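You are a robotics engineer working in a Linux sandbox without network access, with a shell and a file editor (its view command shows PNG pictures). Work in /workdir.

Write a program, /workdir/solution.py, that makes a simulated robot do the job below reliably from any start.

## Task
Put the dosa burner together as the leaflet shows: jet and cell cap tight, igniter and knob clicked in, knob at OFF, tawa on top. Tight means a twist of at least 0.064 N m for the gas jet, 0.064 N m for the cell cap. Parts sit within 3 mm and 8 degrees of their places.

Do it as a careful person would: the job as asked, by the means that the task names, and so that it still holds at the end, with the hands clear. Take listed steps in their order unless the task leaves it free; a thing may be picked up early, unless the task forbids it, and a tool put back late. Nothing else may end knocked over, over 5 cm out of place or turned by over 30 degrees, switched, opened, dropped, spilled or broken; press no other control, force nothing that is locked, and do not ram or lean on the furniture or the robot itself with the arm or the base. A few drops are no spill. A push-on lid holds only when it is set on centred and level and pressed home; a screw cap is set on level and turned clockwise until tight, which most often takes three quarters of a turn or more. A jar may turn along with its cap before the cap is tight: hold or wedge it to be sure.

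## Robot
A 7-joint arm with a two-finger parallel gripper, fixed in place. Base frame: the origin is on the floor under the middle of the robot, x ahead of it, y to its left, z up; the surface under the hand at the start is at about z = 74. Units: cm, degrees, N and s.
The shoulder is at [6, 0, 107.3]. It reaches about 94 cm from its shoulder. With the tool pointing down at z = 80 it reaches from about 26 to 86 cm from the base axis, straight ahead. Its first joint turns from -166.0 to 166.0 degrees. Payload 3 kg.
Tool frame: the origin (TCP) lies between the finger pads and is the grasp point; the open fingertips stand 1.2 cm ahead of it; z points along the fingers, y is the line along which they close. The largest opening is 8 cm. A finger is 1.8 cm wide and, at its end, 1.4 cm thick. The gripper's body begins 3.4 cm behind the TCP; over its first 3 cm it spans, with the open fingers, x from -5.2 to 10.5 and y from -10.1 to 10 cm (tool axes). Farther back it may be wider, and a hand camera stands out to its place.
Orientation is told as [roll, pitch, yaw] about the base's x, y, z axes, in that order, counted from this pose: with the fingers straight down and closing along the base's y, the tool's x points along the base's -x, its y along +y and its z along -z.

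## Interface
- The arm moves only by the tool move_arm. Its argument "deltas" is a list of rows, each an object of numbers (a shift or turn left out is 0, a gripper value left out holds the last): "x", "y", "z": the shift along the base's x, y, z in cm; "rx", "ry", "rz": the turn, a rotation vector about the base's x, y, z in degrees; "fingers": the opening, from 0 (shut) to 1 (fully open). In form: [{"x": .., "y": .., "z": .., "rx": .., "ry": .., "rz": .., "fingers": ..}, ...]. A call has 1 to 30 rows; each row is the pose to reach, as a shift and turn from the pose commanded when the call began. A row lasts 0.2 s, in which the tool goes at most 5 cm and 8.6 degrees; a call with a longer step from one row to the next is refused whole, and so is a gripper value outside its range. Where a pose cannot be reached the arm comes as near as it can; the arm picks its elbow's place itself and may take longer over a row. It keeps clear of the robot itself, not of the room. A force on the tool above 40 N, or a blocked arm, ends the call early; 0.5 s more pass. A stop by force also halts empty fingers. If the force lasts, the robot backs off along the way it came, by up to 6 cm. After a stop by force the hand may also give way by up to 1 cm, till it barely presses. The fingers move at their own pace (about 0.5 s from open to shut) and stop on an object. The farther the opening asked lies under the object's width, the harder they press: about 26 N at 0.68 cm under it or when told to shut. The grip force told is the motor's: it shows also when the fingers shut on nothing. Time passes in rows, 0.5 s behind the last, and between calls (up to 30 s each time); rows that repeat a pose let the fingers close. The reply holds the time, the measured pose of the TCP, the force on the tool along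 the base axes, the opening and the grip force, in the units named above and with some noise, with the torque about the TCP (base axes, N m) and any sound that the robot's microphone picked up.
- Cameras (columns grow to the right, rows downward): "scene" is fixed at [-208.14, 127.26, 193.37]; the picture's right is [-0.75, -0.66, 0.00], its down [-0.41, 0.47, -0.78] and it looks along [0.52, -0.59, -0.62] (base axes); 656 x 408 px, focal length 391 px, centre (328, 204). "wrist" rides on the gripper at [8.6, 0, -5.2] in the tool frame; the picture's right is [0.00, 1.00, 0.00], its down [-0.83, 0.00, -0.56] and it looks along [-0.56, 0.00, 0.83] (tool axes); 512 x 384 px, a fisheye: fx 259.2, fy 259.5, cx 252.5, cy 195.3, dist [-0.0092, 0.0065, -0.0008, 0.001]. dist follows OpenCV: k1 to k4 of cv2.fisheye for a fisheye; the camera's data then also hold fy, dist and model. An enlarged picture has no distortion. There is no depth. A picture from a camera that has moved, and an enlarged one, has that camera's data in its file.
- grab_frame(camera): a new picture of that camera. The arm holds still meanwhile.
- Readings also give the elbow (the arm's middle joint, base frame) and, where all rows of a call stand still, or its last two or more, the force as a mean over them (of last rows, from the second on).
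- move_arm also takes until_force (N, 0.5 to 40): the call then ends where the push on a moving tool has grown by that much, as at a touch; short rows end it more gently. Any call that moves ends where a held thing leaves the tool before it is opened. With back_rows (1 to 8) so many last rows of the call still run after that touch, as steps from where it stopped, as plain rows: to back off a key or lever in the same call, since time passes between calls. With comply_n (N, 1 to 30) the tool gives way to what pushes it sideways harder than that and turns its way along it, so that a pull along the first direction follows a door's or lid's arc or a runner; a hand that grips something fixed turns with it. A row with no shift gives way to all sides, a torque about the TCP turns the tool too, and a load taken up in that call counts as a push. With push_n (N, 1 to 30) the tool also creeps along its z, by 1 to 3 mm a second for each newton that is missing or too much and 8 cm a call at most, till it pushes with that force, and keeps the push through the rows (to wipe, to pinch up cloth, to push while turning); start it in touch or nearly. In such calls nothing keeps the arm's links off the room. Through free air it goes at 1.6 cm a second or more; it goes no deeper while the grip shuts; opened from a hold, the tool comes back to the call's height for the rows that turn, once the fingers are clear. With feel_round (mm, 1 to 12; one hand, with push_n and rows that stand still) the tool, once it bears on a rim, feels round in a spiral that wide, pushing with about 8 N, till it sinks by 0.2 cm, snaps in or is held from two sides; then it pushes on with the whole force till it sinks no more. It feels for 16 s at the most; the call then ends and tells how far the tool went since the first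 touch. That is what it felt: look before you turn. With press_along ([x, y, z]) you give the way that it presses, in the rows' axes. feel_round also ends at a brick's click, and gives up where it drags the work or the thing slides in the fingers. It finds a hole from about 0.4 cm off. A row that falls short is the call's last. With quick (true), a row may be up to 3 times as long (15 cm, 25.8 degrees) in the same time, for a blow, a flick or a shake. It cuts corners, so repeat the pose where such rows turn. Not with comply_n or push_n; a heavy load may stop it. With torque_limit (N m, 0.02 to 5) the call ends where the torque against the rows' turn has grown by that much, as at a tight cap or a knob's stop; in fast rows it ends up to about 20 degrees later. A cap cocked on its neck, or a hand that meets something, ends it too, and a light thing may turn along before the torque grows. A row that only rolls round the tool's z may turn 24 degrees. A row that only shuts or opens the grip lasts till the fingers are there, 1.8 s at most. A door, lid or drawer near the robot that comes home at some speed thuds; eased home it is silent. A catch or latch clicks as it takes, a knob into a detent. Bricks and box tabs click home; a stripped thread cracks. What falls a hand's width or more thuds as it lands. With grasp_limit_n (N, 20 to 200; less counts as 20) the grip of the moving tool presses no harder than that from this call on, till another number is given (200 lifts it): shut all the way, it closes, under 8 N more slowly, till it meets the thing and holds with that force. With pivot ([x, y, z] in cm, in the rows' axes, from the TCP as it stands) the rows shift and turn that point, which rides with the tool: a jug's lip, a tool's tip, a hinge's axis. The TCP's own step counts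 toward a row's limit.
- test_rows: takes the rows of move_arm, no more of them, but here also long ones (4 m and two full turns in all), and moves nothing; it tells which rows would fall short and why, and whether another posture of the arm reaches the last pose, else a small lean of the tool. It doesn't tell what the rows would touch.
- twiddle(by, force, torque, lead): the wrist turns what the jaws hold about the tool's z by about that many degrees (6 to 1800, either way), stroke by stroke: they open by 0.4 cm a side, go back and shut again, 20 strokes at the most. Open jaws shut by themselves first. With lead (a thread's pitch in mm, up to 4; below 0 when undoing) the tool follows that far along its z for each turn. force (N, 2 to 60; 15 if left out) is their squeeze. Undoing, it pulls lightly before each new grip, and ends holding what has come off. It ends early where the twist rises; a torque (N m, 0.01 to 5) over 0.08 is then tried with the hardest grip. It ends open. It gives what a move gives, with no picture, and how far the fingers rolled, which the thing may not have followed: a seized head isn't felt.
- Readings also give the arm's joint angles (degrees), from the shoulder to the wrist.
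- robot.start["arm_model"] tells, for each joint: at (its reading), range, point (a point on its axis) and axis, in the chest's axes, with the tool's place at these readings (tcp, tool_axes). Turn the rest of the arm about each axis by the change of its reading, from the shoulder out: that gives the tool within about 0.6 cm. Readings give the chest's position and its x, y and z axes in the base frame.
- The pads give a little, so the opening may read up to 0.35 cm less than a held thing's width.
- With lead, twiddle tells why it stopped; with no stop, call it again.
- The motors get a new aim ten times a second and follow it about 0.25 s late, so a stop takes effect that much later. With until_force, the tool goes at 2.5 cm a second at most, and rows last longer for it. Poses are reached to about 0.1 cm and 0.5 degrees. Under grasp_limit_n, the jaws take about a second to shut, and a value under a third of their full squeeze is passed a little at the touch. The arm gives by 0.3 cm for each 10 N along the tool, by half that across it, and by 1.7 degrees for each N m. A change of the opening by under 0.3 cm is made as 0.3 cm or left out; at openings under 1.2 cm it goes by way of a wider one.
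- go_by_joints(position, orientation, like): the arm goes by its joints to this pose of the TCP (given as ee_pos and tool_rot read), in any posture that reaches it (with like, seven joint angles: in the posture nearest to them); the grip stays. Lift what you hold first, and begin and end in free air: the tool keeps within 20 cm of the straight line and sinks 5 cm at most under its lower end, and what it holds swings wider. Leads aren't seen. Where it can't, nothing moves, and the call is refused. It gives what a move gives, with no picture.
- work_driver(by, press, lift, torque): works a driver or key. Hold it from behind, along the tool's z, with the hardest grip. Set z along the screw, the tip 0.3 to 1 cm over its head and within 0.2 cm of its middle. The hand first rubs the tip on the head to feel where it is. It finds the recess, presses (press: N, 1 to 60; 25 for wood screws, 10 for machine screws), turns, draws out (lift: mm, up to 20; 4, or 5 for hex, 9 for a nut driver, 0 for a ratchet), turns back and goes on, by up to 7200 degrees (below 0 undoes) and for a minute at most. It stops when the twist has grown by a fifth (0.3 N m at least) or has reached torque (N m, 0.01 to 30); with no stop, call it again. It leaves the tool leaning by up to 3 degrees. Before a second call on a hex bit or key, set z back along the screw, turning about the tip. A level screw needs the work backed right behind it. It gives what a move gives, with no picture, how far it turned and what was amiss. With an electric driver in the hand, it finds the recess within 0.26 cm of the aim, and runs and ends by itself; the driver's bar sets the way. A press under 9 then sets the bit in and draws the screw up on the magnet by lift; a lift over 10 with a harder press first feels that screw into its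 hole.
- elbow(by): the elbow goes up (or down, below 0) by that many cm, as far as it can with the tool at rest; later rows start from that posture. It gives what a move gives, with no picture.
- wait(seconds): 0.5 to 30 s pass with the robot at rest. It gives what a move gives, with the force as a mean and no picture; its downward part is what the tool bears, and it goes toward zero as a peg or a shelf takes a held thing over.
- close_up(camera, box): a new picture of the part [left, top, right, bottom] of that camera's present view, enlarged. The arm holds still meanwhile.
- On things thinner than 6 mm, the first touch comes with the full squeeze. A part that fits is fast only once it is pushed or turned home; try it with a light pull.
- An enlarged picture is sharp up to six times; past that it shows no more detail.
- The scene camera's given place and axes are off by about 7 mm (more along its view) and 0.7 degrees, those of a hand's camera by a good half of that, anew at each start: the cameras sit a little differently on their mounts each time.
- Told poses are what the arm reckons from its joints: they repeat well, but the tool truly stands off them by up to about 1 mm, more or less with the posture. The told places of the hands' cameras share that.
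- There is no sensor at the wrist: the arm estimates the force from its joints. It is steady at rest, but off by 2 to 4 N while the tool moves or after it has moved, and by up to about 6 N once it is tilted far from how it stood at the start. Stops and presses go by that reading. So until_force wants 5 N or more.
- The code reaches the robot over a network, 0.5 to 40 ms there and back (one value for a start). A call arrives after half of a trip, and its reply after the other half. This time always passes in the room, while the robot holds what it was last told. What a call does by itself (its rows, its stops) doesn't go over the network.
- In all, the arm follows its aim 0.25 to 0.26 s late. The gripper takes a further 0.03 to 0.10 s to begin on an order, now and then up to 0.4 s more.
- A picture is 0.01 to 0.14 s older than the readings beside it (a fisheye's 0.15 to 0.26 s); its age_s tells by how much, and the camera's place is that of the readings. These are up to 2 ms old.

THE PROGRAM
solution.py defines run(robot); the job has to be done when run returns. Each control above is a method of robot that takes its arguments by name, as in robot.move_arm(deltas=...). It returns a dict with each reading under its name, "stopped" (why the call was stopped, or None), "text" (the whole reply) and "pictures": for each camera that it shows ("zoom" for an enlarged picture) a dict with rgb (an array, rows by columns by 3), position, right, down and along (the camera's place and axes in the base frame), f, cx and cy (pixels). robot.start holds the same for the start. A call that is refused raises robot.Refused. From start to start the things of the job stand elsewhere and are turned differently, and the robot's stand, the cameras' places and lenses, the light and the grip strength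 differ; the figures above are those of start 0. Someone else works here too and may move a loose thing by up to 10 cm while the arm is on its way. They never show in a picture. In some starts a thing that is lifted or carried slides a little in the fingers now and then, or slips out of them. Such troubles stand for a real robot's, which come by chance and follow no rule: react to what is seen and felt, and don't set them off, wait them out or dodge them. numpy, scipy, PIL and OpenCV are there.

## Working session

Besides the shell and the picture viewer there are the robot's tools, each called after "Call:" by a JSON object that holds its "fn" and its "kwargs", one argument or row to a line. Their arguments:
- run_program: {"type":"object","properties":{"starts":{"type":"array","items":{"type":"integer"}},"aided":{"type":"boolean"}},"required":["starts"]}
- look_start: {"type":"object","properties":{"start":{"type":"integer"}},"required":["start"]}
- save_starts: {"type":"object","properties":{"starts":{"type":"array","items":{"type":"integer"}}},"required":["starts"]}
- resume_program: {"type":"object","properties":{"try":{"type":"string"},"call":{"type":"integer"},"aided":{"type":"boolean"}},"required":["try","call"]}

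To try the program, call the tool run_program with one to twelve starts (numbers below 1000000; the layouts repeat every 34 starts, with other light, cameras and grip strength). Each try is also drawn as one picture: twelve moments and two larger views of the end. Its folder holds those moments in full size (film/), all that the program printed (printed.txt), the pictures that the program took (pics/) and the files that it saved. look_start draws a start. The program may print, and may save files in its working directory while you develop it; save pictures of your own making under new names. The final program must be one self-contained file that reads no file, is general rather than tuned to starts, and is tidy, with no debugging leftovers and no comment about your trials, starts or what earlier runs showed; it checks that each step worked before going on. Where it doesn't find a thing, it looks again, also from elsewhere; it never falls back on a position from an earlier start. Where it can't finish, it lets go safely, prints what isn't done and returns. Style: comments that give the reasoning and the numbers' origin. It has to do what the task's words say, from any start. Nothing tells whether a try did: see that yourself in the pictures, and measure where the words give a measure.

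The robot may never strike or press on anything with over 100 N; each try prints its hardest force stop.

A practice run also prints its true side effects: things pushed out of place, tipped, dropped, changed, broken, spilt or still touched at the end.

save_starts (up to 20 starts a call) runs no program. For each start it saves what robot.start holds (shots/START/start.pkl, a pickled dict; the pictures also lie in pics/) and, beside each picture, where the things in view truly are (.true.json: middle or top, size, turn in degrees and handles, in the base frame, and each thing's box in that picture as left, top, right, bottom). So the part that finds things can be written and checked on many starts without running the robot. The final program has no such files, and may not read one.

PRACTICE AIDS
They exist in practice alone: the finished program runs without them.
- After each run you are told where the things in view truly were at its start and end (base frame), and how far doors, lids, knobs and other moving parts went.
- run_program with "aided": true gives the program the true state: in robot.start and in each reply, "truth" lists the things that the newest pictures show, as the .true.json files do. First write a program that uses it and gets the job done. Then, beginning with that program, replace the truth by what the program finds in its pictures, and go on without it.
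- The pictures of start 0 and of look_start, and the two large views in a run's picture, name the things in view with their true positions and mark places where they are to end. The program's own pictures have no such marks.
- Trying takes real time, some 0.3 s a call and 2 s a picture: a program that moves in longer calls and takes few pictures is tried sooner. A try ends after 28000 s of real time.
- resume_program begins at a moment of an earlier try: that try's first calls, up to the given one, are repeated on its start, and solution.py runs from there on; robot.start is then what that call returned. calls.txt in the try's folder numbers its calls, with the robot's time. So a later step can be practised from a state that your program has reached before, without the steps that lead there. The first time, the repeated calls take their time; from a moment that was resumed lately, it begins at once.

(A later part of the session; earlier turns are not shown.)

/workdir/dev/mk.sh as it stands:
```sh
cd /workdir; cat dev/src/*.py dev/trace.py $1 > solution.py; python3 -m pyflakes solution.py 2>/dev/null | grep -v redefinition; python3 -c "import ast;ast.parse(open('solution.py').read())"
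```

```bash
cd /workdir && bash dev/mk.sh && wc -l solution.py dev/src/*.py && cat dev/src/10_head.py dev/src/25_parts.py
```

```text
  2179 solution.py
    79 dev/src/10_head.py
   125 dev/src/20_shapes.py
   158 dev/src/25_parts.py
   195 dev/src/30_vision.py
   246 dev/src/35_search.py
   210 dev/src/50_arm.py
   183 dev/src/55_room.py
   352 dev/src/60_job.py
   505 dev/src/70_work.py
  4232 total
"""Assemble the dosa burner in the order of its leaflet."""
from collections import Counter
from itertools import product
from typing import NamedTuple

import cv2
import numpy as np
from scipy.optimize import least_squares
from scipy.spatial import cKDTree
from scipy.spatial.transform import Rotation

UP = np.array([0.0, 0.0, 1.0])
TOOL_DOWN = np.diag([-1.0, 1.0, -1.0])      # tool axes at roll = pitch = yaw = 0


def turn(axis, degrees):
    """Rotation matrix about 'x', 'y', 'z' or about a vector."""
    axis = np.eye(3)["xyz".index(axis)] if isinstance(axis, str) else unit(axis)
    return Rotation.from_rotvec(axis * degrees, degrees=True).as_matrix()


def from_rotvec(degrees):
    return Rotation.from_rotvec(degrees, degrees=True).as_matrix()


def to_rotvec(matrix):
    return Rotation.from_matrix(matrix).as_rotvec(degrees=True)


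def unit(v):
    v = np.asarray(v, float)
    return v / (np.linalg.norm(v, axis=-1, keepdims=True) + 1e-12)


def wrap(angle, period=360.0):
    return (angle + period / 2) % period - period / 2


def bearing(v):
    return float(np.degrees(np.arctan2(v[1], v[0])))


def angle_between(a, b):
    return float(np.degrees(np.arccos(np.clip(unit(a) @ unit(b), -1, 1))))


class Pose:
    """A place p and axes R; calling it maps local points into the parent frame."""

    def __init__(self, p=(0, 0, 0), R=np.eye(3)):
        self.p, self.R = np.array(p, float), np.array(R, float)

    def __call__(self, points):
        return np.asarray(points, float) @ self.R.T + self.p

    def __matmul__(self, other):
        return Pose(self(other.p), self.R @ other.R)

    def inv(self):
        return Pose(-self.R.T @ self.p, self.R.T)

    def moved(self, shift):
        return Pose(self.p + shift, self.R)

    def raised(self, height):
        return self.moved(UP * height)

    @property
    def yaw(self):
        return bearing(self.R[:, 0])

    @property
    def tilt(self):
        return angle_between(self.R[:, 2], UP)


def level(p, yaw=0.0):
    return Pose(p, turn("z", yaw))


# Sizes in cm, measured on enlarged side and top views. Each part has its origin in the middle
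# of its foot and z up. The body's origin is on its top sheet under the burner's axis, with
# y towards the igniter's socket.
TABLE_Z, BOARD_Z, SHEET_Z = 74.0, 75.0, 81.25
SOCKET_XY, TUBE_XY, STEM_XY = (0.0, 4.25), (-7.2, -12.33), (7.2, -12.33)
MARKS = np.array([(*xy, 0) for xy in (SOCKET_XY, TUBE_XY, STEM_XY)])
SHEET_X, SHEET_FRONT, SHEET_BACK, CORNER = 12.0, -16.0, 10.95, 2.5       # the last is a radius

BOSS = [Lathe([(0, 0), (2.45, 0), (2.45, 0.4), (2.3, 0.56), (1.2, 0.56), (1.2, 1.39), (1.05, 1.56),
               (0.3, 1.56), (0.3, 2.1), (0.2, 2.24), (0, 2.24)])]
SOCKET = [Placed(Lathe([(0, 0), (0.69, 0), (0.69, 0.95), (0.39, 1.0), (0.33, 0.92), (0.33, 0.05), (0, 0.05)],
                       plain=(5,)), Pose((*SOCKET_XY, 0)))]
TUBE = [Placed(Lathe([(0.75, 0), (1.05, 0), (1.05, 0.65), (0.81, 0.69), (0.75, 0.58)], plain=(0,)),
               Pose((*TUBE_XY, 0)))]
STEM = [Placed(Lathe([(0, 0), (0.8, 0), (0.8, 0.13), (0.3, 0.17), (0.3, 0.86), (0.2, 0.98), (0, 0.98)]),
               Pose((*STEM_XY, 0)))]
CASE = [Block((-SHEET_X, SHEET_FRONT, TABLE_Z - SHEET_Z), (SHEET_X, SHEET_BACK, -0.15), plain=True)]
SHEET = [Line([(x, SHEET_FRONT + CORNER, -0.1), (x, SHEET_BACK - CORNER, -0.1)]) for x in (-SHEET_X, SHEET_X)] + \
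        [Line([(CORNER - SHEET_X, y, -0.1), (SHEET_X - CORNER, y, -0.1)]) for y in (SHEET_FRONT, SHEET_BACK)]
HANDLE = Pose((14.2, 0, 2.1), turn("y", 81.5))

SHAPES = {
    "jet": [Lathe([(0, 0.9), (0.33, 0.9), (0.38, 0), (0.68, 0), (0.765, 0.08), (0.76, 1.25), (0.63, 1.25),
                   (0.35, 1.49), (0, 1.56)], plain=(1, 3, 7))],
    "pan": [Lathe([(2.5, 0), (7.8, 0), (7.8, 0.6), (7.43, 0.57), (7.4, 0.3), (2.87, 0.3), (2.85, 1.33), (2.5, 1.31)]),
            loop(dots(0.83, 0.3, 24) + (*SOCKET_XY, 0))],
    "igniter": [Lathe([(0, 0), (0.21, 0), (0.29, 0.1), (0.29, 0.9), (0.6, 0.9), (0.6, 2.65), (0.45, 2.8), (0.11, 2.8),
                       (0.11, 3.4), (0, 3.4)])],
    "cup": [Lathe([(1.26, 0), (2.0, 0.08), (2.0, 1.5), (2.9, 1.5), (2.9, 2.6), (2.23, 2.56), (2.2, 1.9),
                   (1.27, 1.86)])],
    "ring": [Lathe([(1.48, 0.05), (2.0, 0), (2.15, 0.78), (2.95, 0.78), (2.95, 1.68), (1.53, 1.69)])],
    "top": [Lathe([(0, 0), (1.45, 0), (1.45, 0.6), (2.1, 0.6), (2.1, 1.3), (1.2, 1.5), (0, 1.6)], plain=(5,))],
    "cell": [Lathe([(0, 0), (0.7, 0), (0.7, 3.6), (0.7, 4.85), (0.26, 4.9), (0.26, 5.0), (0, 5.0)], plain=(4,))],
    "cap": [Lathe([(0, 1.5), (1.1, 1.5), (1.12, 0), (1.42, 0.03), (1.41, 1.74), (1.355, 1.78), (0, 1.78)], plain=(1,))],
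    "knob": [Lathe([(0, 0), (1.78, 0), (1.79, 0.85), (1.68, 0.9), (0, 0.9)]),
             Block((-0.56, -1.66, 1.0), (0.56, 1.66, 2.42)),
             Placed(rectangle(0.1, 0.56), Pose((0, 0.91, 2.51)))],
    "stand": [Lathe([(8.1, 0), (8.8, 0), (8.8, 0.7), (8.1, 0.7)])] +
             [Placed(Block(low, high), level((0, 0, 0), yaw)) for yaw in (45, 135, 225, 315)
              for low, high in (((3.65, -0.3, 4.7), (8.8, 0.3, 5.95)), ((8.1, -0.33, 0.7), (8.8, 0.33, 4.7)))],
    "tawa": [Lathe([(0, 0), (6, 0), (11.5, 0.85), (0, 0.85)], plain=(1,)),
             Placed(Lathe([(0, 0), (1.05, 0), (1.22, 1.2), (1.25, 9.3), (0.8, 10.7), (0, 10.7)], plain=(2, 3)), HANDLE),
             Block((11.5, -1.1, 1.0), (14.2, 1.1, 1.5), plain=True)],
}

SKINS = {name: skin_of(shape) for name, shape in SHAPES.items()}
BODY = BOSS + SOCKET + TUBE + STEM
# The parts are laid out on a board to either side of the body: about which x, and its half sizes.
BOARDS = ((30, (12.5, 19.5)), (-30, (14.3, 18.4)))
LEAFLET_Y = 25.0        # it stands behind the body and the right board
# The wooden holders that are fixed to the boards for the two long parts.
HOLDERS = {"igniter": [Lathe([(0.33, 0), (1.0, 0), (1.0, 1.2), (0.33, 1.2)], plain=(0,))],
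           "cell": [Lathe([(0.75, 0), (1.25, 0), (1.25, 1.2), (0.75, 1.2)], plain=(0,))]}


# A colour is log(red / green), log(blue / green) and log brightness against mid grey, then the
# spread of the first two and of the last. They are measured with the steel sheet taken as neutral.
BRASS, RED, BLUE = (0.18, -0.65, 0.05, 0.13, 0.5), (0.7, 0, 0.1, 0.28, 0.7), (-0.12, 0.4, -0.6, 0.2, 0.5)
WHITE, ZINC, DARK = (0.02, -0.02, 0.45, 0.1, 0.45), (0.02, -0.02, 0, 0.06, 0.4), (0, 0.03, -0.35, 0.06, 0.4)
ENAMEL, IRON, BLACK = (-0.05, 0.02, -0.35, 0.05, 0.5), (0.05, 0, -0.4, 0.05, 0.4), (0.03, -0.01, -0.8, 0.09, 0.4)
TEAK, STEEL, MARK = (0.36, -0.22, -0.1, 0.08, 0.5), (0, 0, 0.25, 0.08, 0.35), (0, 0, 0.2, 0.12, 0.6)
WOOD, CLOTH = (0.21, -0.25, 0, 0.08, 0.6), (-0.13, -0.07, 0, 0.06, 0.6)

# Points inside each part, which from any side show its colour.
PAINT = {
    "jet": [(BRASS, dots(0.4, 0.7))],
    "pan": [(ENAMEL, np.r_[dots(3.4, 0.2), dots(6.5, 0.2)])],
    "igniter": [(WHITE, np.r_[dots(0.2, 1.4, 4), dots(0.2, 2.3, 4)])],
    "cup": [(ZINC, np.r_[dots(2.55, 2.2), dots(1.65, 1.2)])],
    "ring": [(BRASS, dots(2.2, 1.3))],
    "top": [(DARK, np.r_[dots(0.5, 1.0), dots(1.6, 1.0)])],
    "cell": [(BLUE, np.r_[dots(0.3, 0.7, 4), dots(0.3, 1.3, 4)])],
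    "cap": [(RED, dots(0.9, 1.0))],
    "knob": [(BLACK, np.r_[dots(1.3, 0.5), [(0, -0.7, 2.5), (0, -1.2, 2.5)]]),
             (MARK, np.array([(0, 0.7, 2.5), (0, 1.2, 2.5)]))],
    "stand": [(BLACK, np.r_[dots(8.45, 0.35, 24), dots(6, 5.4, 8)[1::2], dots(4.5, 5.4, 8)[1::2]])],
    "tawa": [(IRON, np.r_[dots(5, 0.6), dots(10, 0.8)]), (TEAK, HANDLE([(0, 0, z) for z in (2, 4, 6, 8)])),
             (IRON, np.array([(12.2, 0, 1.3), (12.8, 0, 1.3), (13.4, 0, 1.3)]))],
}
# From above each part is a patch of its first colour: inner radius, outer radius, height.
PATCH = {"jet": (0, 0.7, 0.7), "pan": (3, 7.5, 0.3), "igniter": (0, 0.6, 0.8), "cup": (1.5, 2.8, 2.2),
         "ring": (1.7, 2.8, 1.3), "top": (0, 2.0, 1.0), "cell": (0, 0.6, 1.6), "cap": (0, 1.3, 1.2),
         "knob": (0, 1.7, 1.0), "stand": (8.1, 8.8, 0.35), "tawa": (0, 11, 0.8)}
# Parts that are not round: after how many degrees they look the same, and a fine enough search step.
PERIOD = {"pan": (360, 5), "knob": (360, 12), "stand": (90, 2.5), "tawa": (360, 3)}
LONG = ("igniter", "cell")          # they stand only in a holder
WIDE = ("pan", "stand", "tawa")     # too wide to tumble over in a short fall


class Seat(NamedTuple):
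    """Where a part belongs, in the body's frame. Heights are those of its foot above the sheet."""
    xy: tuple
    home: float         # when it is fully home
    entry: float        # when it first meets what takes it
    let_go: float       # when it is in far enough to be let go
    yaw: float = 0.0


# In the leaflet's order. The heights come from the sizes above and from touching down on each seat.
# The knob's mark is its y, and OFF is printed on the body's y side of the stem. The leaflet's view
# from above has the tawa's handle 39 degrees off the body's x.
SEATS = {"jet": Seat((0, 0), 1.56, 2.24, 1.85), "pan": Seat((0, 0), 0, 1.0, 0.05),
         "igniter": Seat(SOCKET_XY, 0.05, 1.0, 0.4), "cup": Seat((0, 0), 0.55, 1.56, 0.6),
         "ring": Seat((0, 0), 2.45, 3.15, 2.5), "top": Seat((0, 0), 3.55, 4.15, 3.75),
         "cell": Seat(TUBE_XY, -3.65, 0.7, -2.4), "cap": Seat(TUBE_XY, 0, 0.7, 0.45),
         "knob": Seat(STEM_XY, 0.17, 1.0, 0.3), "stand": Seat((0, 0), 0, 0.6, 0.05),
         "tawa": Seat((0, 0), 5.95, 5.95, 6.0, -39)}
PITCH_MM = {"jet": 1.0, "cap": 1.5}     # the screwed parts and how far they sink in a turn
CLICKED = {"igniter": (2.8, 0.6), "knob": (2.45, 0.0)}     # height of the face to press, finger opening for it

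# How each upright part is held: the fingertips' height above its foot, and the opening when shut on it.
# The heights leave the fingers just clear of what is round the seat.
HOLDS = {"jet": (0.25, 1.5), "pan": (0.45, 5.67), "igniter": (1.3, 1.08), "cup": (1.4, 5.74), "ring": (0.65, 5.81),
         "top": (0.5, 4.09), "cell": (3.4, 1.33), "cap": (0.4, 2.73), "knob": (1.35, 1.15), "stand": (3.85, 0.59),
         "tawa": (0.15, 2.2)}
KNOB_BASE = (0.12, 3.55)        # a knob that has fallen over is taken by its round base, not by its bar
# With the hand at 45 degrees to a slim part, the pads touch it well above their lowest corner.
SIDE_TIPS = {"jet": 0.12, "igniter": 1.0, "cell": 2.45}


def middle_of(name):
    """The point of a part's axis halfway up its turned solid."""
    return UP * SHAPES[name][0].outline[:, 1].max() / 2


def radius_of(name):
    return SHAPES[name][0].outline[:, 0].max()


def waist_of(name):
    """The height of the middle of a part's widest band."""
    r, z = SHAPES[name][0].outline.T
    band = z[r > r.max() - 0.1]
    return (band.min() + band.max()) / 2


def skin(name, pose):
    return pose(SKINS[name])


def ground_under(name, pose):
    """The spot under a part's middle at the height of its lowest point."""
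    return np.r_[pose(middle_of(name))[:2], skin(name, pose)[:, 2].min()]


def stood(name, pose, spot):
    """The part, turned as in the pose, resting on a spot."""
    return pose.moved(spot - ground_under(name, pose))


def tipped(tilt, yaw):
    """Tipped so that the foot points along yaw."""
    return Pose(R=turn("z", yaw) @ turn("y", -tilt))


def foot_bearing(pose):
    return bearing(-pose.R[:, 2])
```

```bash
cd /workdir && cat dev/src/70_work.py
```

```text
# ---------------------------------------------------------------- choosing a grasp and where to go with it

TURNING_SPOT = (0, -12.3, 0)    # on the sheet's front edge, where the camera can hang lower than the sheet
DETOUR = 2.0                    # the cost of laying a part there and taking it afresh
CLEARING = 2.5                  # the cost of moving another part out of the way first


class Load(NamedTuple):
    name: str
    pose: Pose          # in the tool frame
    width: float


def let_go_height(load):
    """The fingertips stay 0.2 above the cell's tube, so a hand that holds it low lets it go sooner."""
    tips = load.pose.inv()(hand_corners(load.width)[:8])[:, 2].min()
    return max(SEATS[load.name].let_go, 0.9 - tips) if load.name == "cell" else SEATS[load.name].let_go


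def quarters(pose):
    """0 for a part that stands, 1 for one that lies, 2 for one on its head."""
    return int((pose.tilt + 40) // 90)


class Planner:
    """Goals are (cost, pose of the part)."""

    def __init__(self, bench):
        self.arm, self.bench = bench.arm, bench
        self.missed = []        # tool poses at which a grasp failed
        self.cleared = []       # the parts that were moved out of the way
        self.turns = []         # (name, quarters before, quarters after) of what was laid on the turning spot

    def seatings(self, load):
        """Every pose in which the part is right. The hand is judged a little higher up, as the holds
        are made to bring the fingertips close to the seat."""
        seat, step = SEATS[load.name], PERIOD[load.name][0] if load.name in PERIOD else 7.5
        return [(0, self.bench.body @ level((*seat.xy, let_go_height(load) + 0.6), seat.yaw + yaw))
                for yaw in np.arange(0, 360, step)]

    def layings(self, load, now):
        """Poses on the turning spot for a part that is taken at the pose now. The hand leans 45 degrees
        either way, so each visit can turn the part a quarter further towards standing."""
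        name, spot, goals = load.name, self.bench.body(TURNING_SPOT), []
        rights_itself = np.degrees(np.arctan2(radius_of(name), middle_of(name)[2])) - 8
        there = np.linalg.norm(ground_under(name, now) - spot) < 2.5
        for twist, pitch in product(range(-96, 200, 8), range(-45, 46, 15)):
            pose = tool_pose(spot, azimuth(spot) + twist, pitch) @ load.pose
            rest = 0 if pose.tilt < rights_itself else 90 if abs(pose.tilt - 90) < 12 else 180 if pose.tilt > 168 else None
            # The wrist manages the next lean best along a line 16 degrees to the left of the arm's.
            askew = abs(wrap(foot_bearing(pose) - azimuth(spot) - 16, 360 if name in LONG else 180)) if rest == 90 else 0
            if rest is not None and rest < now.tilt + 45 and askew < 10:
                no_gain = (there and abs(rest - now.tilt) < 20) + self.turns.count((name, quarters(now), quarters(pose)))
                unsteady = name in LONG and rest == 0
                goals.append((DETOUR + rest / 30 + abs(pose.tilt - rest) / 20 + askew / 40 + 2 * no_gain + 8 * unsteady,
                              stood(name, pose, spot)))
        return goals

    def parkings(self, name, now, blocked=None):
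        """The roomiest places on the boards for a part as it rests, if possible a hand's half
        length from the part that it blocks. They keep 5 cm from the edges."""
        flat = now if quarters(now) else level(now.p, now.yaw)
        spots = np.array([board((x, y, 0)) for board, half in self.bench.boards
                          for x in np.arange(5 - half[0], half[0] - 5, 1.5)
                          for y in np.arange(5 - half[1], half[1] - 5, 1.5)])
        outline = (skin(name, flat) - ground_under(name, flat))[::9, :2]
        things = cKDTree(self.bench.obstacles(None, name)[:, :2])
        space = np.minimum(things.query(spots[:, None, :2] + outline)[0].min(1),
                           things.query(spots[:, :2])[0] - radius_of(name))
        ease = np.minimum(space, 10)
        if blocked is not None:
            ease = np.minimum(ease, np.linalg.norm(spots[:, None, :2] + outline - blocked[:2], axis=-1).min(1) - 8)
        costs = np.linalg.norm(spots - now.p, axis=1) / 40 - ease / 3
        return [(costs[i], stood(name, level((0, 0, 0), yaw) @ flat, spots[i]))
                for i in [i for i in np.argsort(costs) if space[i] > 0.8][:6]
                for yaw in range(0, 360, 360 if name == "tawa" else 15)]

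    def on_spot(self, name):
        """Another part that takes up the turning spot, or None."""
        return next((other for other, pose in self.bench.loose.items()
                     if other != name and len(near(skin(other, pose), self.bench.body(TURNING_SPOT), 3.5))), None)

    def hand_cost(self, tool, width, points):
        """A hand that would touch the ground may stay higher; the pads bear well up to 0.2 and barely at 0.4."""
        sunk = self.bench.sunk(tool, width)
        if sunk > 0.42:
            return np.inf
        return 2 * sunk + 16 * max(0, sunk - 0.2) + room_cost(room_for(tool.raised(sunk), width, points))

    def best_goal(self, load, goals):
        """The cost and the pose of the goal that suits the hand best."""
        options = [(cost + posture_cost(pose @ load.pose.inv()), pose) for cost, pose in goals]
        best, points = (np.inf, None), {}
        for cost, pose in sorted(options, key=lambda option: option[0]):
            if cost < best[0]:
                tool, place = pose @ load.pose.inv(), tuple(np.round(pose.p / 4))
                if place not in points:
                    points[place] = self.bench.obstacles(pose.p, load.name)
                cost += self.hand_cost(tool, load.width + 0.9, points[place])
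                if cost < best[0] and self.arm.manages(tool):
                    best = cost, pose
        return best

    def best_grasp(self, name, pose, way_on, without=None):
        """The cost, the grasp that costs least here and on its way on together, and whether that way
        leads to the seat. way_on(load, seats) gives the last two for a kind of grasp."""
        points = self.bench.obstacles(pose.p, name, without)
        options = [(grasp.cost + posture_cost(grasp.tool(pose)), grasp) for grasp in grasps(name, pose)]
        best, onward = (np.inf, None, None), {}
        for cost, grasp in sorted(options, key=lambda option: option[0]):
            if cost + onward.get(grasp.kind, (0,))[0] >= best[0]:
                continue
            tool = grasp.tool(pose)
            cost += self.hand_cost(tool, grasp.opening, points)
            cost += 1.5 * sum(np.linalg.norm(tool.p - other.p) < 1 and np.linalg.norm(to_rotvec(tool.R @ other.R.T)) < 20
                              for other in self.missed if not without)
            if cost < best[0] and grasp.kind not in onward:
                onward[grasp.kind] = way_on(Load(name, grasp.held, grasp.width), grasp.seats)
            if cost < best[0] and cost + onward[grasp.kind][0] < best[0] and self.arm.manages(tool):
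                best = cost + onward[grasp.kind][0], grasp, onward[grasp.kind][1]
        return best

    def plan(self, name, pose, due):
        """The grasp, whether it leads to the seat, and another part that is better moved first, or None."""
        def way_on(load, seats):
            straight = self.best_goal(load, self.seatings(load))[0] if seats and due else np.inf
            if straight < DETOUR or name in WIDE:
                return straight, True
            detour = self.best_goal(load, self.layings(load, pose))[0]
            return min(straight, detour), straight < detour

        cost, grasp, to_seat = self.best_grasp(name, pose, way_on)
        blocker = self.on_spot(name) if grasp and not to_seat else None
        for other, at in self.bench.loose.items() if cost > CLEARING else ():
            if other != name and len(near(skin(other, at), pose.p, 14)):
                cleared = self.best_grasp(name, pose, way_on, other)[0] + CLEARING * (1 + self.cleared.count(other))
                if cleared < cost:
                    cost, blocker = cleared, other
        if not grasp and not blocker:
            raise Trouble("the hand cannot get at it")
        return grasp, to_seat, blocker


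# ---------------------------------------------------------------- putting it together

TOUCH = 6.0     # N; the force reading is off by up to 4 N on the move
TIGHT = 0.1     # N m; half as much again as the 0.064 asked, and still within the jaws' friction
# A screwed part has 0.5 mm of play, and feeling round with it would drag the body. It is set down
# lightly at the middle and then at six places round it, till it sinks to where its thread starts.
PECKS = np.r_[[0 * UP], dots(0.09, 0, 6)]
PRESSES = (15, 23, 30)      # N; push fits take 5 to 25, so no harder than it takes
# How far a part may be off its seat: sideways and too high (cm), tilted and turned (degrees). The task
# allows 0.3 and 8; a third of that is kept for the error of seeing unless corrections bring no gain.
CAREFUL, ASKED = (0.2, 0.22, 5, 5), (0.3, 0.3, 8, 8)


class Job:
    def __init__(self, robot):
        self.arm = Arm(robot)
        self.bench = Bench(self.arm)
        self.planner = Planner(self.bench)
        self.load = None
        self.goes = Counter()   # at each open step
        self.failed = False     # the last step went wrong
        self.shaken = False     # a heavy part has had a mishap since the loose fits were looked at
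        self.fast = set()       # screwed parts that are tight and clicked ones that have clicked
        self.clicks = 0         # the count of snaps when the present part was taken

    # -- taking and letting go

    def pick(self, name, pose, views, grasp):
        arm, bench = self.arm, self.bench
        tool = grasp.tool(pose)
        # A second look from just above shows that it is still there. The tawa is too big to show from so near.
        above = 6.0 if name == "tawa" else 2.0 + skin(name, pose)[:, 2].max() - tool((0, 0, TIP))[2]
        bench.travel(tool.raised(above), grasp.opening)
        view, others = arm.close_up(skin(name, pose), 1.2), bench.things(name, pose.p)
        pose = refined([*views, view], name, pose, (0.2, 0.2, 0.2, 1, 1, 2), 0.3, others)
        if judged([view], name, pose, others).merit < STILL_THERE:
            raise Trouble("it is no longer where it was")
        pose = bench.loose[name] = bench.resting(name, pose)
        tool = grasp.tool(pose)
        goal = tool.raised(min(0.4, bench.sunk(tool, grasp.opening)))
        arm.move(goal.raised(above - 1), speed=5)
        if arm.lower(above - 1, TOUCH, 2.5):
            if arm.tool.p[2] > goal.p[2] + 0.3:
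                self.planner.missed.append(tool)
                raise Trouble("a finger met something on its way down")
            arm.move(arm.aim.raised(0.15), speed=2)
        arm.settle()
        # Shutting centres the part between the fingers; along the pads it stays as it is.
        held = grasp.held.moved(arm.tool.inv()(tool.p) * (1, 0, 1))
        arm.grip(0)
        arm.wait()
        # Only a grasp that leads into the seat has to be exact; the others are followed by a fresh look.
        if abs(arm.width - grasp.width) > (0.3 if grasp.seats else 0.2 + 0.2 * grasp.width):
            self.planner.missed.append(tool)
            shut = arm.width
            arm.grip(max(grasp.opening, shut + 0.6))
            raise Trouble(f"the fingers shut to {shut:.1f} cm, not {grasp.width:.1f}")
        self.load, self.clicks = Load(name, held, arm.width), arm.clicks
        self.fast.discard(name)
        # What lies against the body's wall comes away from it as it rises.
        low = skin(name, pose)[skin(name, pose)[:, 2] < SHEET_Z - 1]
        walled = name != "cell" or pose.tilt > 45
        wall = min(bench.body(SHEET_RIM), key=lambda point: np.linalg.norm(point - pose.p))
        away = unit((pose(middle_of(name)) - wall) * (1, 1, 0)) if walled and bench.over_sheet(low, 0.8).any() else 0 * UP
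        self.lift(2 * UP + 1.5 * away)

    def lift(self, shift):
        """Takes the load up a little and weighs it. A part that has caught in its seat brings along
        the body, which bears on the hand with 12 N; of the parts only the tawa weighs over 2 N."""
        arm, start, name = self.arm, self.arm.aim, self.load.name
        seated = self.faults(name, arm.tool @ self.load.pose)[0] < 1.5
        arm.move(start.moved(shift), speed=4)
        arm.wait()
        if seated and name != "tawa" and arm.burden > 6:
            arm.move(start, speed=2)
            self.release()
            self.fast |= {name} & set(CLICKED)
            self.bench.doubtful = True
            raise Trouble("it has caught in its seat")

    def release(self):
        """Opens just enough to be free, and rises till the fingers are above the part."""
        arm, load = self.arm, self.load
        pose = self.bench.loose[load.name] = arm.tool @ load.pose
        self.load = None
        arm.grip(load.width + 0.9)
        arm.rest()
        arm.move(arm.aim.raised(max(2, 2.5 + skin(load.name, pose)[:, 2].max() - arm.aim.p[2])), speed=6)

    def set_down(self, pose):
        """Lays what is held on a surface and lets go."""
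        self.bench.travel((pose @ self.load.pose.inv()).raised(2), load=self.load)
        self.arm.lower(2.5, TOUCH, 1.5)
        self.release()

    def put_aside(self):
        """To the turning spot, more upright if that can be; a wide part goes back to a board."""
        load, planner = self.load, self.planner
        before = self.bench.loose[load.name]
        if load.name in WIDE or planner.on_spot(load.name):
            return self.set_down(planner.best_goal(load, planner.parkings(load.name, before))[1] or before)
        pose = planner.best_goal(load, planner.layings(load, before))[1] or before
        self.set_down(pose)
        planner.turns.append((load.name, quarters(before), quarters(pose)))

    def clear_away(self, name, blocked):
        """Moves a part that is in the hand's way to the spot blocked."""
        bench, planner = self.bench, self.planner
        planner.cleared.append(name)
        pose, views = bench.locate(name)
        pose = bench.resting(name, pose)
        goals = planner.parkings(name, pose, blocked)
        grasp = planner.best_grasp(name, pose, lambda load, _: (planner.best_goal(load, goals)[0] + 4, False))[1]
        if not grasp:
            raise Trouble(f"the {name} is in the way and cannot be moved")
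        self.pick(name, pose, views, grasp)
        self.set_down(planner.best_goal(self.load, goals)[1] or pose)

    def recover(self):
        """After a step has failed: gets clear, and frees the hand or finds what has left it."""
        arm, bench, load = self.arm, self.bench, self.load
        arm.wait()
        arm.aim = arm.tool
        self.shaken |= bool(load) and load.name in WIDE
        if load and arm.width < load.width - 0.35:
            bench.lose(load.name, (arm.tool @ load.pose).p)
            self.load = None
        arm.rise_to(min(arm.aim.p[2] + 4, 100))
        if self.load:
            if load.name not in WIDE and bench.doubtful:
                bench.find_body()
            self.put_aside()
        elif load:
            bench.search(load.name, bench.lost[load.name])

    # -- seating

    def sight_in(self):
        """One close-up of the held part over its seat. Both are measured in the same picture,
        so what is left of the camera's error drops out."""
        arm, bench, load = self.arm, self.bench, self.load
        name, seat = load.name, SEATS[load.name]
        view = arm.close_up(np.r_[skin(name, arm.tool @ load.pose), bench.body([(*seat.xy, max(0, seat.home))])], 1.2)
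        held = in_hand(view, name, load.pose)
        if held is None:
            raise Trouble("it does not show in the fingers as it should")
        self.load = load._replace(pose=held)
        bench.follow_body([view], [(SHAPES[name], arm.tool @ held)])
        if bench.doubtful:
            raise Trouble("the body is not where it was")

    def insert(self):
        """Brings the held part down into its seat."""
        arm, bench, name = self.arm, self.bench, self.load.name
        seat = SEATS[name]
        goal = self.planner.best_goal(self.load, self.planner.seatings(self.load))[1]
        if goal is None:
            raise Trouble("the hand cannot bring it to its seat like this")
        yaw = (bench.body.inv() @ goal).yaw

        def tool_at(height):
            return bench.body @ level((*seat.xy, height), yaw) @ self.load.pose.inv()

        def foot():
            return (arm.tool @ self.load.pose).p[2] - SHEET_Z

        bench.travel(tool_at(seat.entry + 1.2), load=self.load)
        for _ in range(3):
            if name != "tawa":      # its handle blinds the camera
                self.sight_in()
            # A part is screwed on about the tool's own axis, and between strokes the jaws must find it again.
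            held = self.load.pose
            if name in PITCH_MM and (held.tilt < 176.5 or abs(held.p[0]) > 0.15 or held.p[2] > TIP + HOLDS[name][0] + 0.35):
                raise Trouble("it sits too askew in the fingers to be screwed on")
            depth = let_go_height(self.load)
            deep_enough = depth + 0.1 if name in PITCH_MM else max(depth + 0.4, seat.entry - 0.3)
            for aside in PECKS if name in PITCH_MM else PECKS[:1]:
                arm.move(tool_at(seat.entry + 0.5) @ Pose(aside), speed=3)
                arm.settle()
                touched = arm.lower(seat.entry + 0.5 - depth + (0 if name in LONG else 0.5), TOUCH)
                if touched and foot() > (seat.entry + depth) / 2 and name not in (*PITCH_MM, "stand", "tawa"):
                    arm.follow([arm.aim] * 5, push_n=9, feel_round=2, press_along=[0, 0, -1])
                    arm.wait()
                if foot() < deep_enough or name == "tawa":
                    return
                self.lift(UP * (seat.entry + 0.6 - foot()))
            self.lift(UP * 0.6)
        raise Trouble("it does not go in")

    def reach_round(self, name, pose, yaw):
        """Brings the open fingers round a part that stands on its thread or stem."""
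        tips, width = HOLDS[name]
        tool = tool_pose(self.bench.seat(name).p * (1, 1, 0) + UP * (pose.p[2] + tips + TIP), yaw)
        self.bench.travel(tool.raised(3), width + 1.2)
        if self.arm.lower(3, TOUCH, 2):
            raise Trouble("a finger met something on its way down")

    def tighten(self, name):
        """With the fingers round a screwed part: clockwise till the twist rises. That takes about three
        turns, so a rise that comes sooner has to come twice."""
        arm, turned = self.arm, 0
        self.load, self.bench.loose[name] = None, self.bench.seat(name)
        if name in self.fast:       # tight yet not down: it is cocked and has to start again
            self.fast.remove(name)
            arm.call("twiddle", by=-720, force=30, lead=-PITCH_MM[name])
        for _ in range(8):          # whole turns keep the wrist off its stop
            reply = arm.call("twiddle", by=360, force=15, torque=TIGHT, lead=PITCH_MM[name])
            turned += reply["fingers rolled"]
            if reply["stopped"] and (turned > 900 or reply["fingers rolled"] < 45):
                break
        arm.move(arm.aim.raised(6), speed=6, width=HOLDS[name][1] + 1.4)
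        if "twist" not in (reply["stopped"] or ""):
            raise Trouble("it does not get tight")
        self.fast.add(name)

    def press(self, name, pose):
        """Presses a part home with the fingertips. The igniter's electrode passes between them."""
        arm, (height, opening) = self.arm, CLICKED[name]
        tool = tool_pose(pose(UP * height) + UP * TIP, self.bench.body.yaw + 90)
        self.bench.travel(tool.raised(2), opening)
        arm.move(tool.raised(0.9), speed=4)
        arm.settle()
        if not arm.lower(1.5, TOUCH):
            raise Trouble("the fingers found nothing to press")
        before = arm.clicks
        for force in PRESSES:
            if arm.clicks == before:
                arm.follow([arm.aim] * 6, push_n=force)
        arm.move(arm.aim.raised(4), speed=5)
        arm.rest()
        if arm.clicks == self.clicks:
            raise Trouble("it does not click")
        self.fast.add(name)

    def turn_off(self, pose):
        """Turns the knob on its stem till its mark is at OFF."""
        arm, bench = self.arm, self.bench
        self.reach_round("knob", pose, pose.yaw + 90)
        arm.grip(0)
        arm.follow(path(arm.aim, tool_pose(arm.aim.p, bench.body.yaw + 90), 4), torque_limit=0.3)
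        arm.grip(HOLDS["knob"][1] + 1.2)
        arm.move(arm.aim.raised(4), speed=6)
        bench.loose["knob"] = bench.seat("knob")

    # -- the steps

    def faults(self, name, pose):
        """How far a part is off its seat: sideways and too high (cm), tilted and turned (degrees)."""
        seat, at = SEATS[name], self.bench.body.inv() @ pose
        turned = abs(wrap(at.yaw - seat.yaw, PERIOD[name][0])) if name in PERIOD else 0
        return np.array([np.linalg.norm(at(middle_of(name))[:2] - seat.xy), at.p[2] - seat.home, at.tilt, turned])

    def advance(self, name):
        """Looks at the part and takes it one step further. True once it is seen to be right."""
        bench = self.bench
        pose, views = bench.locate(name)
        if 0.3 < self.faults(name, pose)[0] < 1.2 and pose.tilt < 5:     # or has the body slid, and the part with it?
            bench.find_body()
            bench.loose[name] = pose
        off, tolerance = self.faults(name, pose), CAREFUL if self.goes[name] <= 5 else ASKED
        # All but stand and tawa nest with under 1 mm of play once they are down. What seems more is
        # the body's creep, which cannot be followed where a part hides its own seat.
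        creep = np.array([0 if name in ("stand", "tawa") else 0.4, 0, 0, 0])
        if np.all(off - creep < tolerance) and (name in self.fast or name not in (*PITCH_MM, *CLICKED)):
            bench.fitted[name] = level((*SEATS[name].xy, SEATS[name].home), wrap(pose.yaw - bench.body.yaw))
            del bench.loose[name], self.goes[name]
            return True
        # What is fast is never pulled at: the body would come along.
        fast = name in self.fast and off[0] < 1 and off[2] < 20
        if name == "knob" and fast and off[3] > tolerance[3]:
            self.turn_off(pose)
        elif name in CLICKED and (fast or np.all(off < (0.35, 0.5, 10, 8))):
            self.press(name, pose)
        elif name in PITCH_MM and (fast or np.all(off < (0.25, 0.75, 6, 1))):
            self.reach_round(name, pose, bench.body.yaw + 90)
            self.tighten(name)
        else:
            self.carry(name, pose, views)
        return False

    def carry(self, name, pose, views, due=True):
        """From where it is to its seat, or to the turning spot if it has to be taken afresh or is not due."""
        pose = self.bench.resting(name, pose)
        grasp, to_seat, blocker = self.planner.plan(name, pose, due)
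        if blocker:
            return self.clear_away(blocker, pose.p)
        self.pick(name, pose, views, grasp)
        if not to_seat:
            return self.put_aside()
        self.insert()
        if name in PITCH_MM:
            return self.tighten(name)
        self.release()
        self.bench.loose[name] = self.bench.seat(name, self.bench.loose[name].yaw)

    def secure(self, name):
        """A part that lies on its board's brink rolls off at the first jolt, perhaps to where no finger
        reaches. It waits on the turning spot instead. True once it is safe."""
        pose, views = self.bench.locate(name)
        if not self.bench.on_the_brink(name, pose):
            return True
        self.carry(name, pose, views, due=False)
        return False

    def reopen(self):
        """A heavy part may have knocked what can be shifted or turned. Those steps count as open
        again, so that they get another look, once the tawa is out of the way."""
        bench = self.bench
        if "tawa" in bench.loose and len(near(skin("tawa", bench.loose["tawa"]), bench.body.p, 9.5)):
            return self.clear_away("tawa", None)
        for name in {"top", "knob", "stand"} & set(bench.fitted):
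            bench.loose[name] = bench.body @ bench.fitted.pop(name)
        self.shaken = False

    def open_steps(self):
        return [name for name in SEATS if name not in self.bench.fitted]

    def attempt(self, name, step):
        """One go at step(name), after tidying up what the last one has left. True if it is done."""
        self.goes[name] += 1
        try:
            if self.failed:
                self.recover()
            self.arm.untangle()
            if self.bench.doubtful:
                self.bench.find_body()
            self.failed = False
            return self.reopen() if self.shaken else step(name)
        except Trouble as trouble:
            print(f"{name}: {trouble}")
            self.failed = True
            self.goes[name] += 7 * isinstance(trouble, Missing)     # two whole searches are enough
            return False

    def assemble(self):
        """The leaflet's steps in their order. A part on its head takes five goes; sixteen leave room for mishaps."""
        self.bench.find_body()
        self.bench.survey()
        while self.goes["igniter"] < 4:
            if self.attempt("igniter", self.secure):
                break
        self.goes.clear()
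        while self.open_steps() and self.goes[self.open_steps()[0]] < 16:
            self.attempt(self.open_steps()[0], self.advance)

    def leave(self):
        """Whatever has happened, the hand ends empty and well above the table."""
        if self.load:       # back to where it was taken
            self.set_down(self.bench.loose[self.load.name])
        self.arm.rise_to(108)


def run(robot):
    job = Job(robot)
    for stage in (job.assemble, job.leave):
        try:
            stage()
        except Trouble as trouble:
            print(trouble)
    print(f"not done: {', '.join(job.open_steps())}" if job.open_steps() else "the burner is assembled")
```

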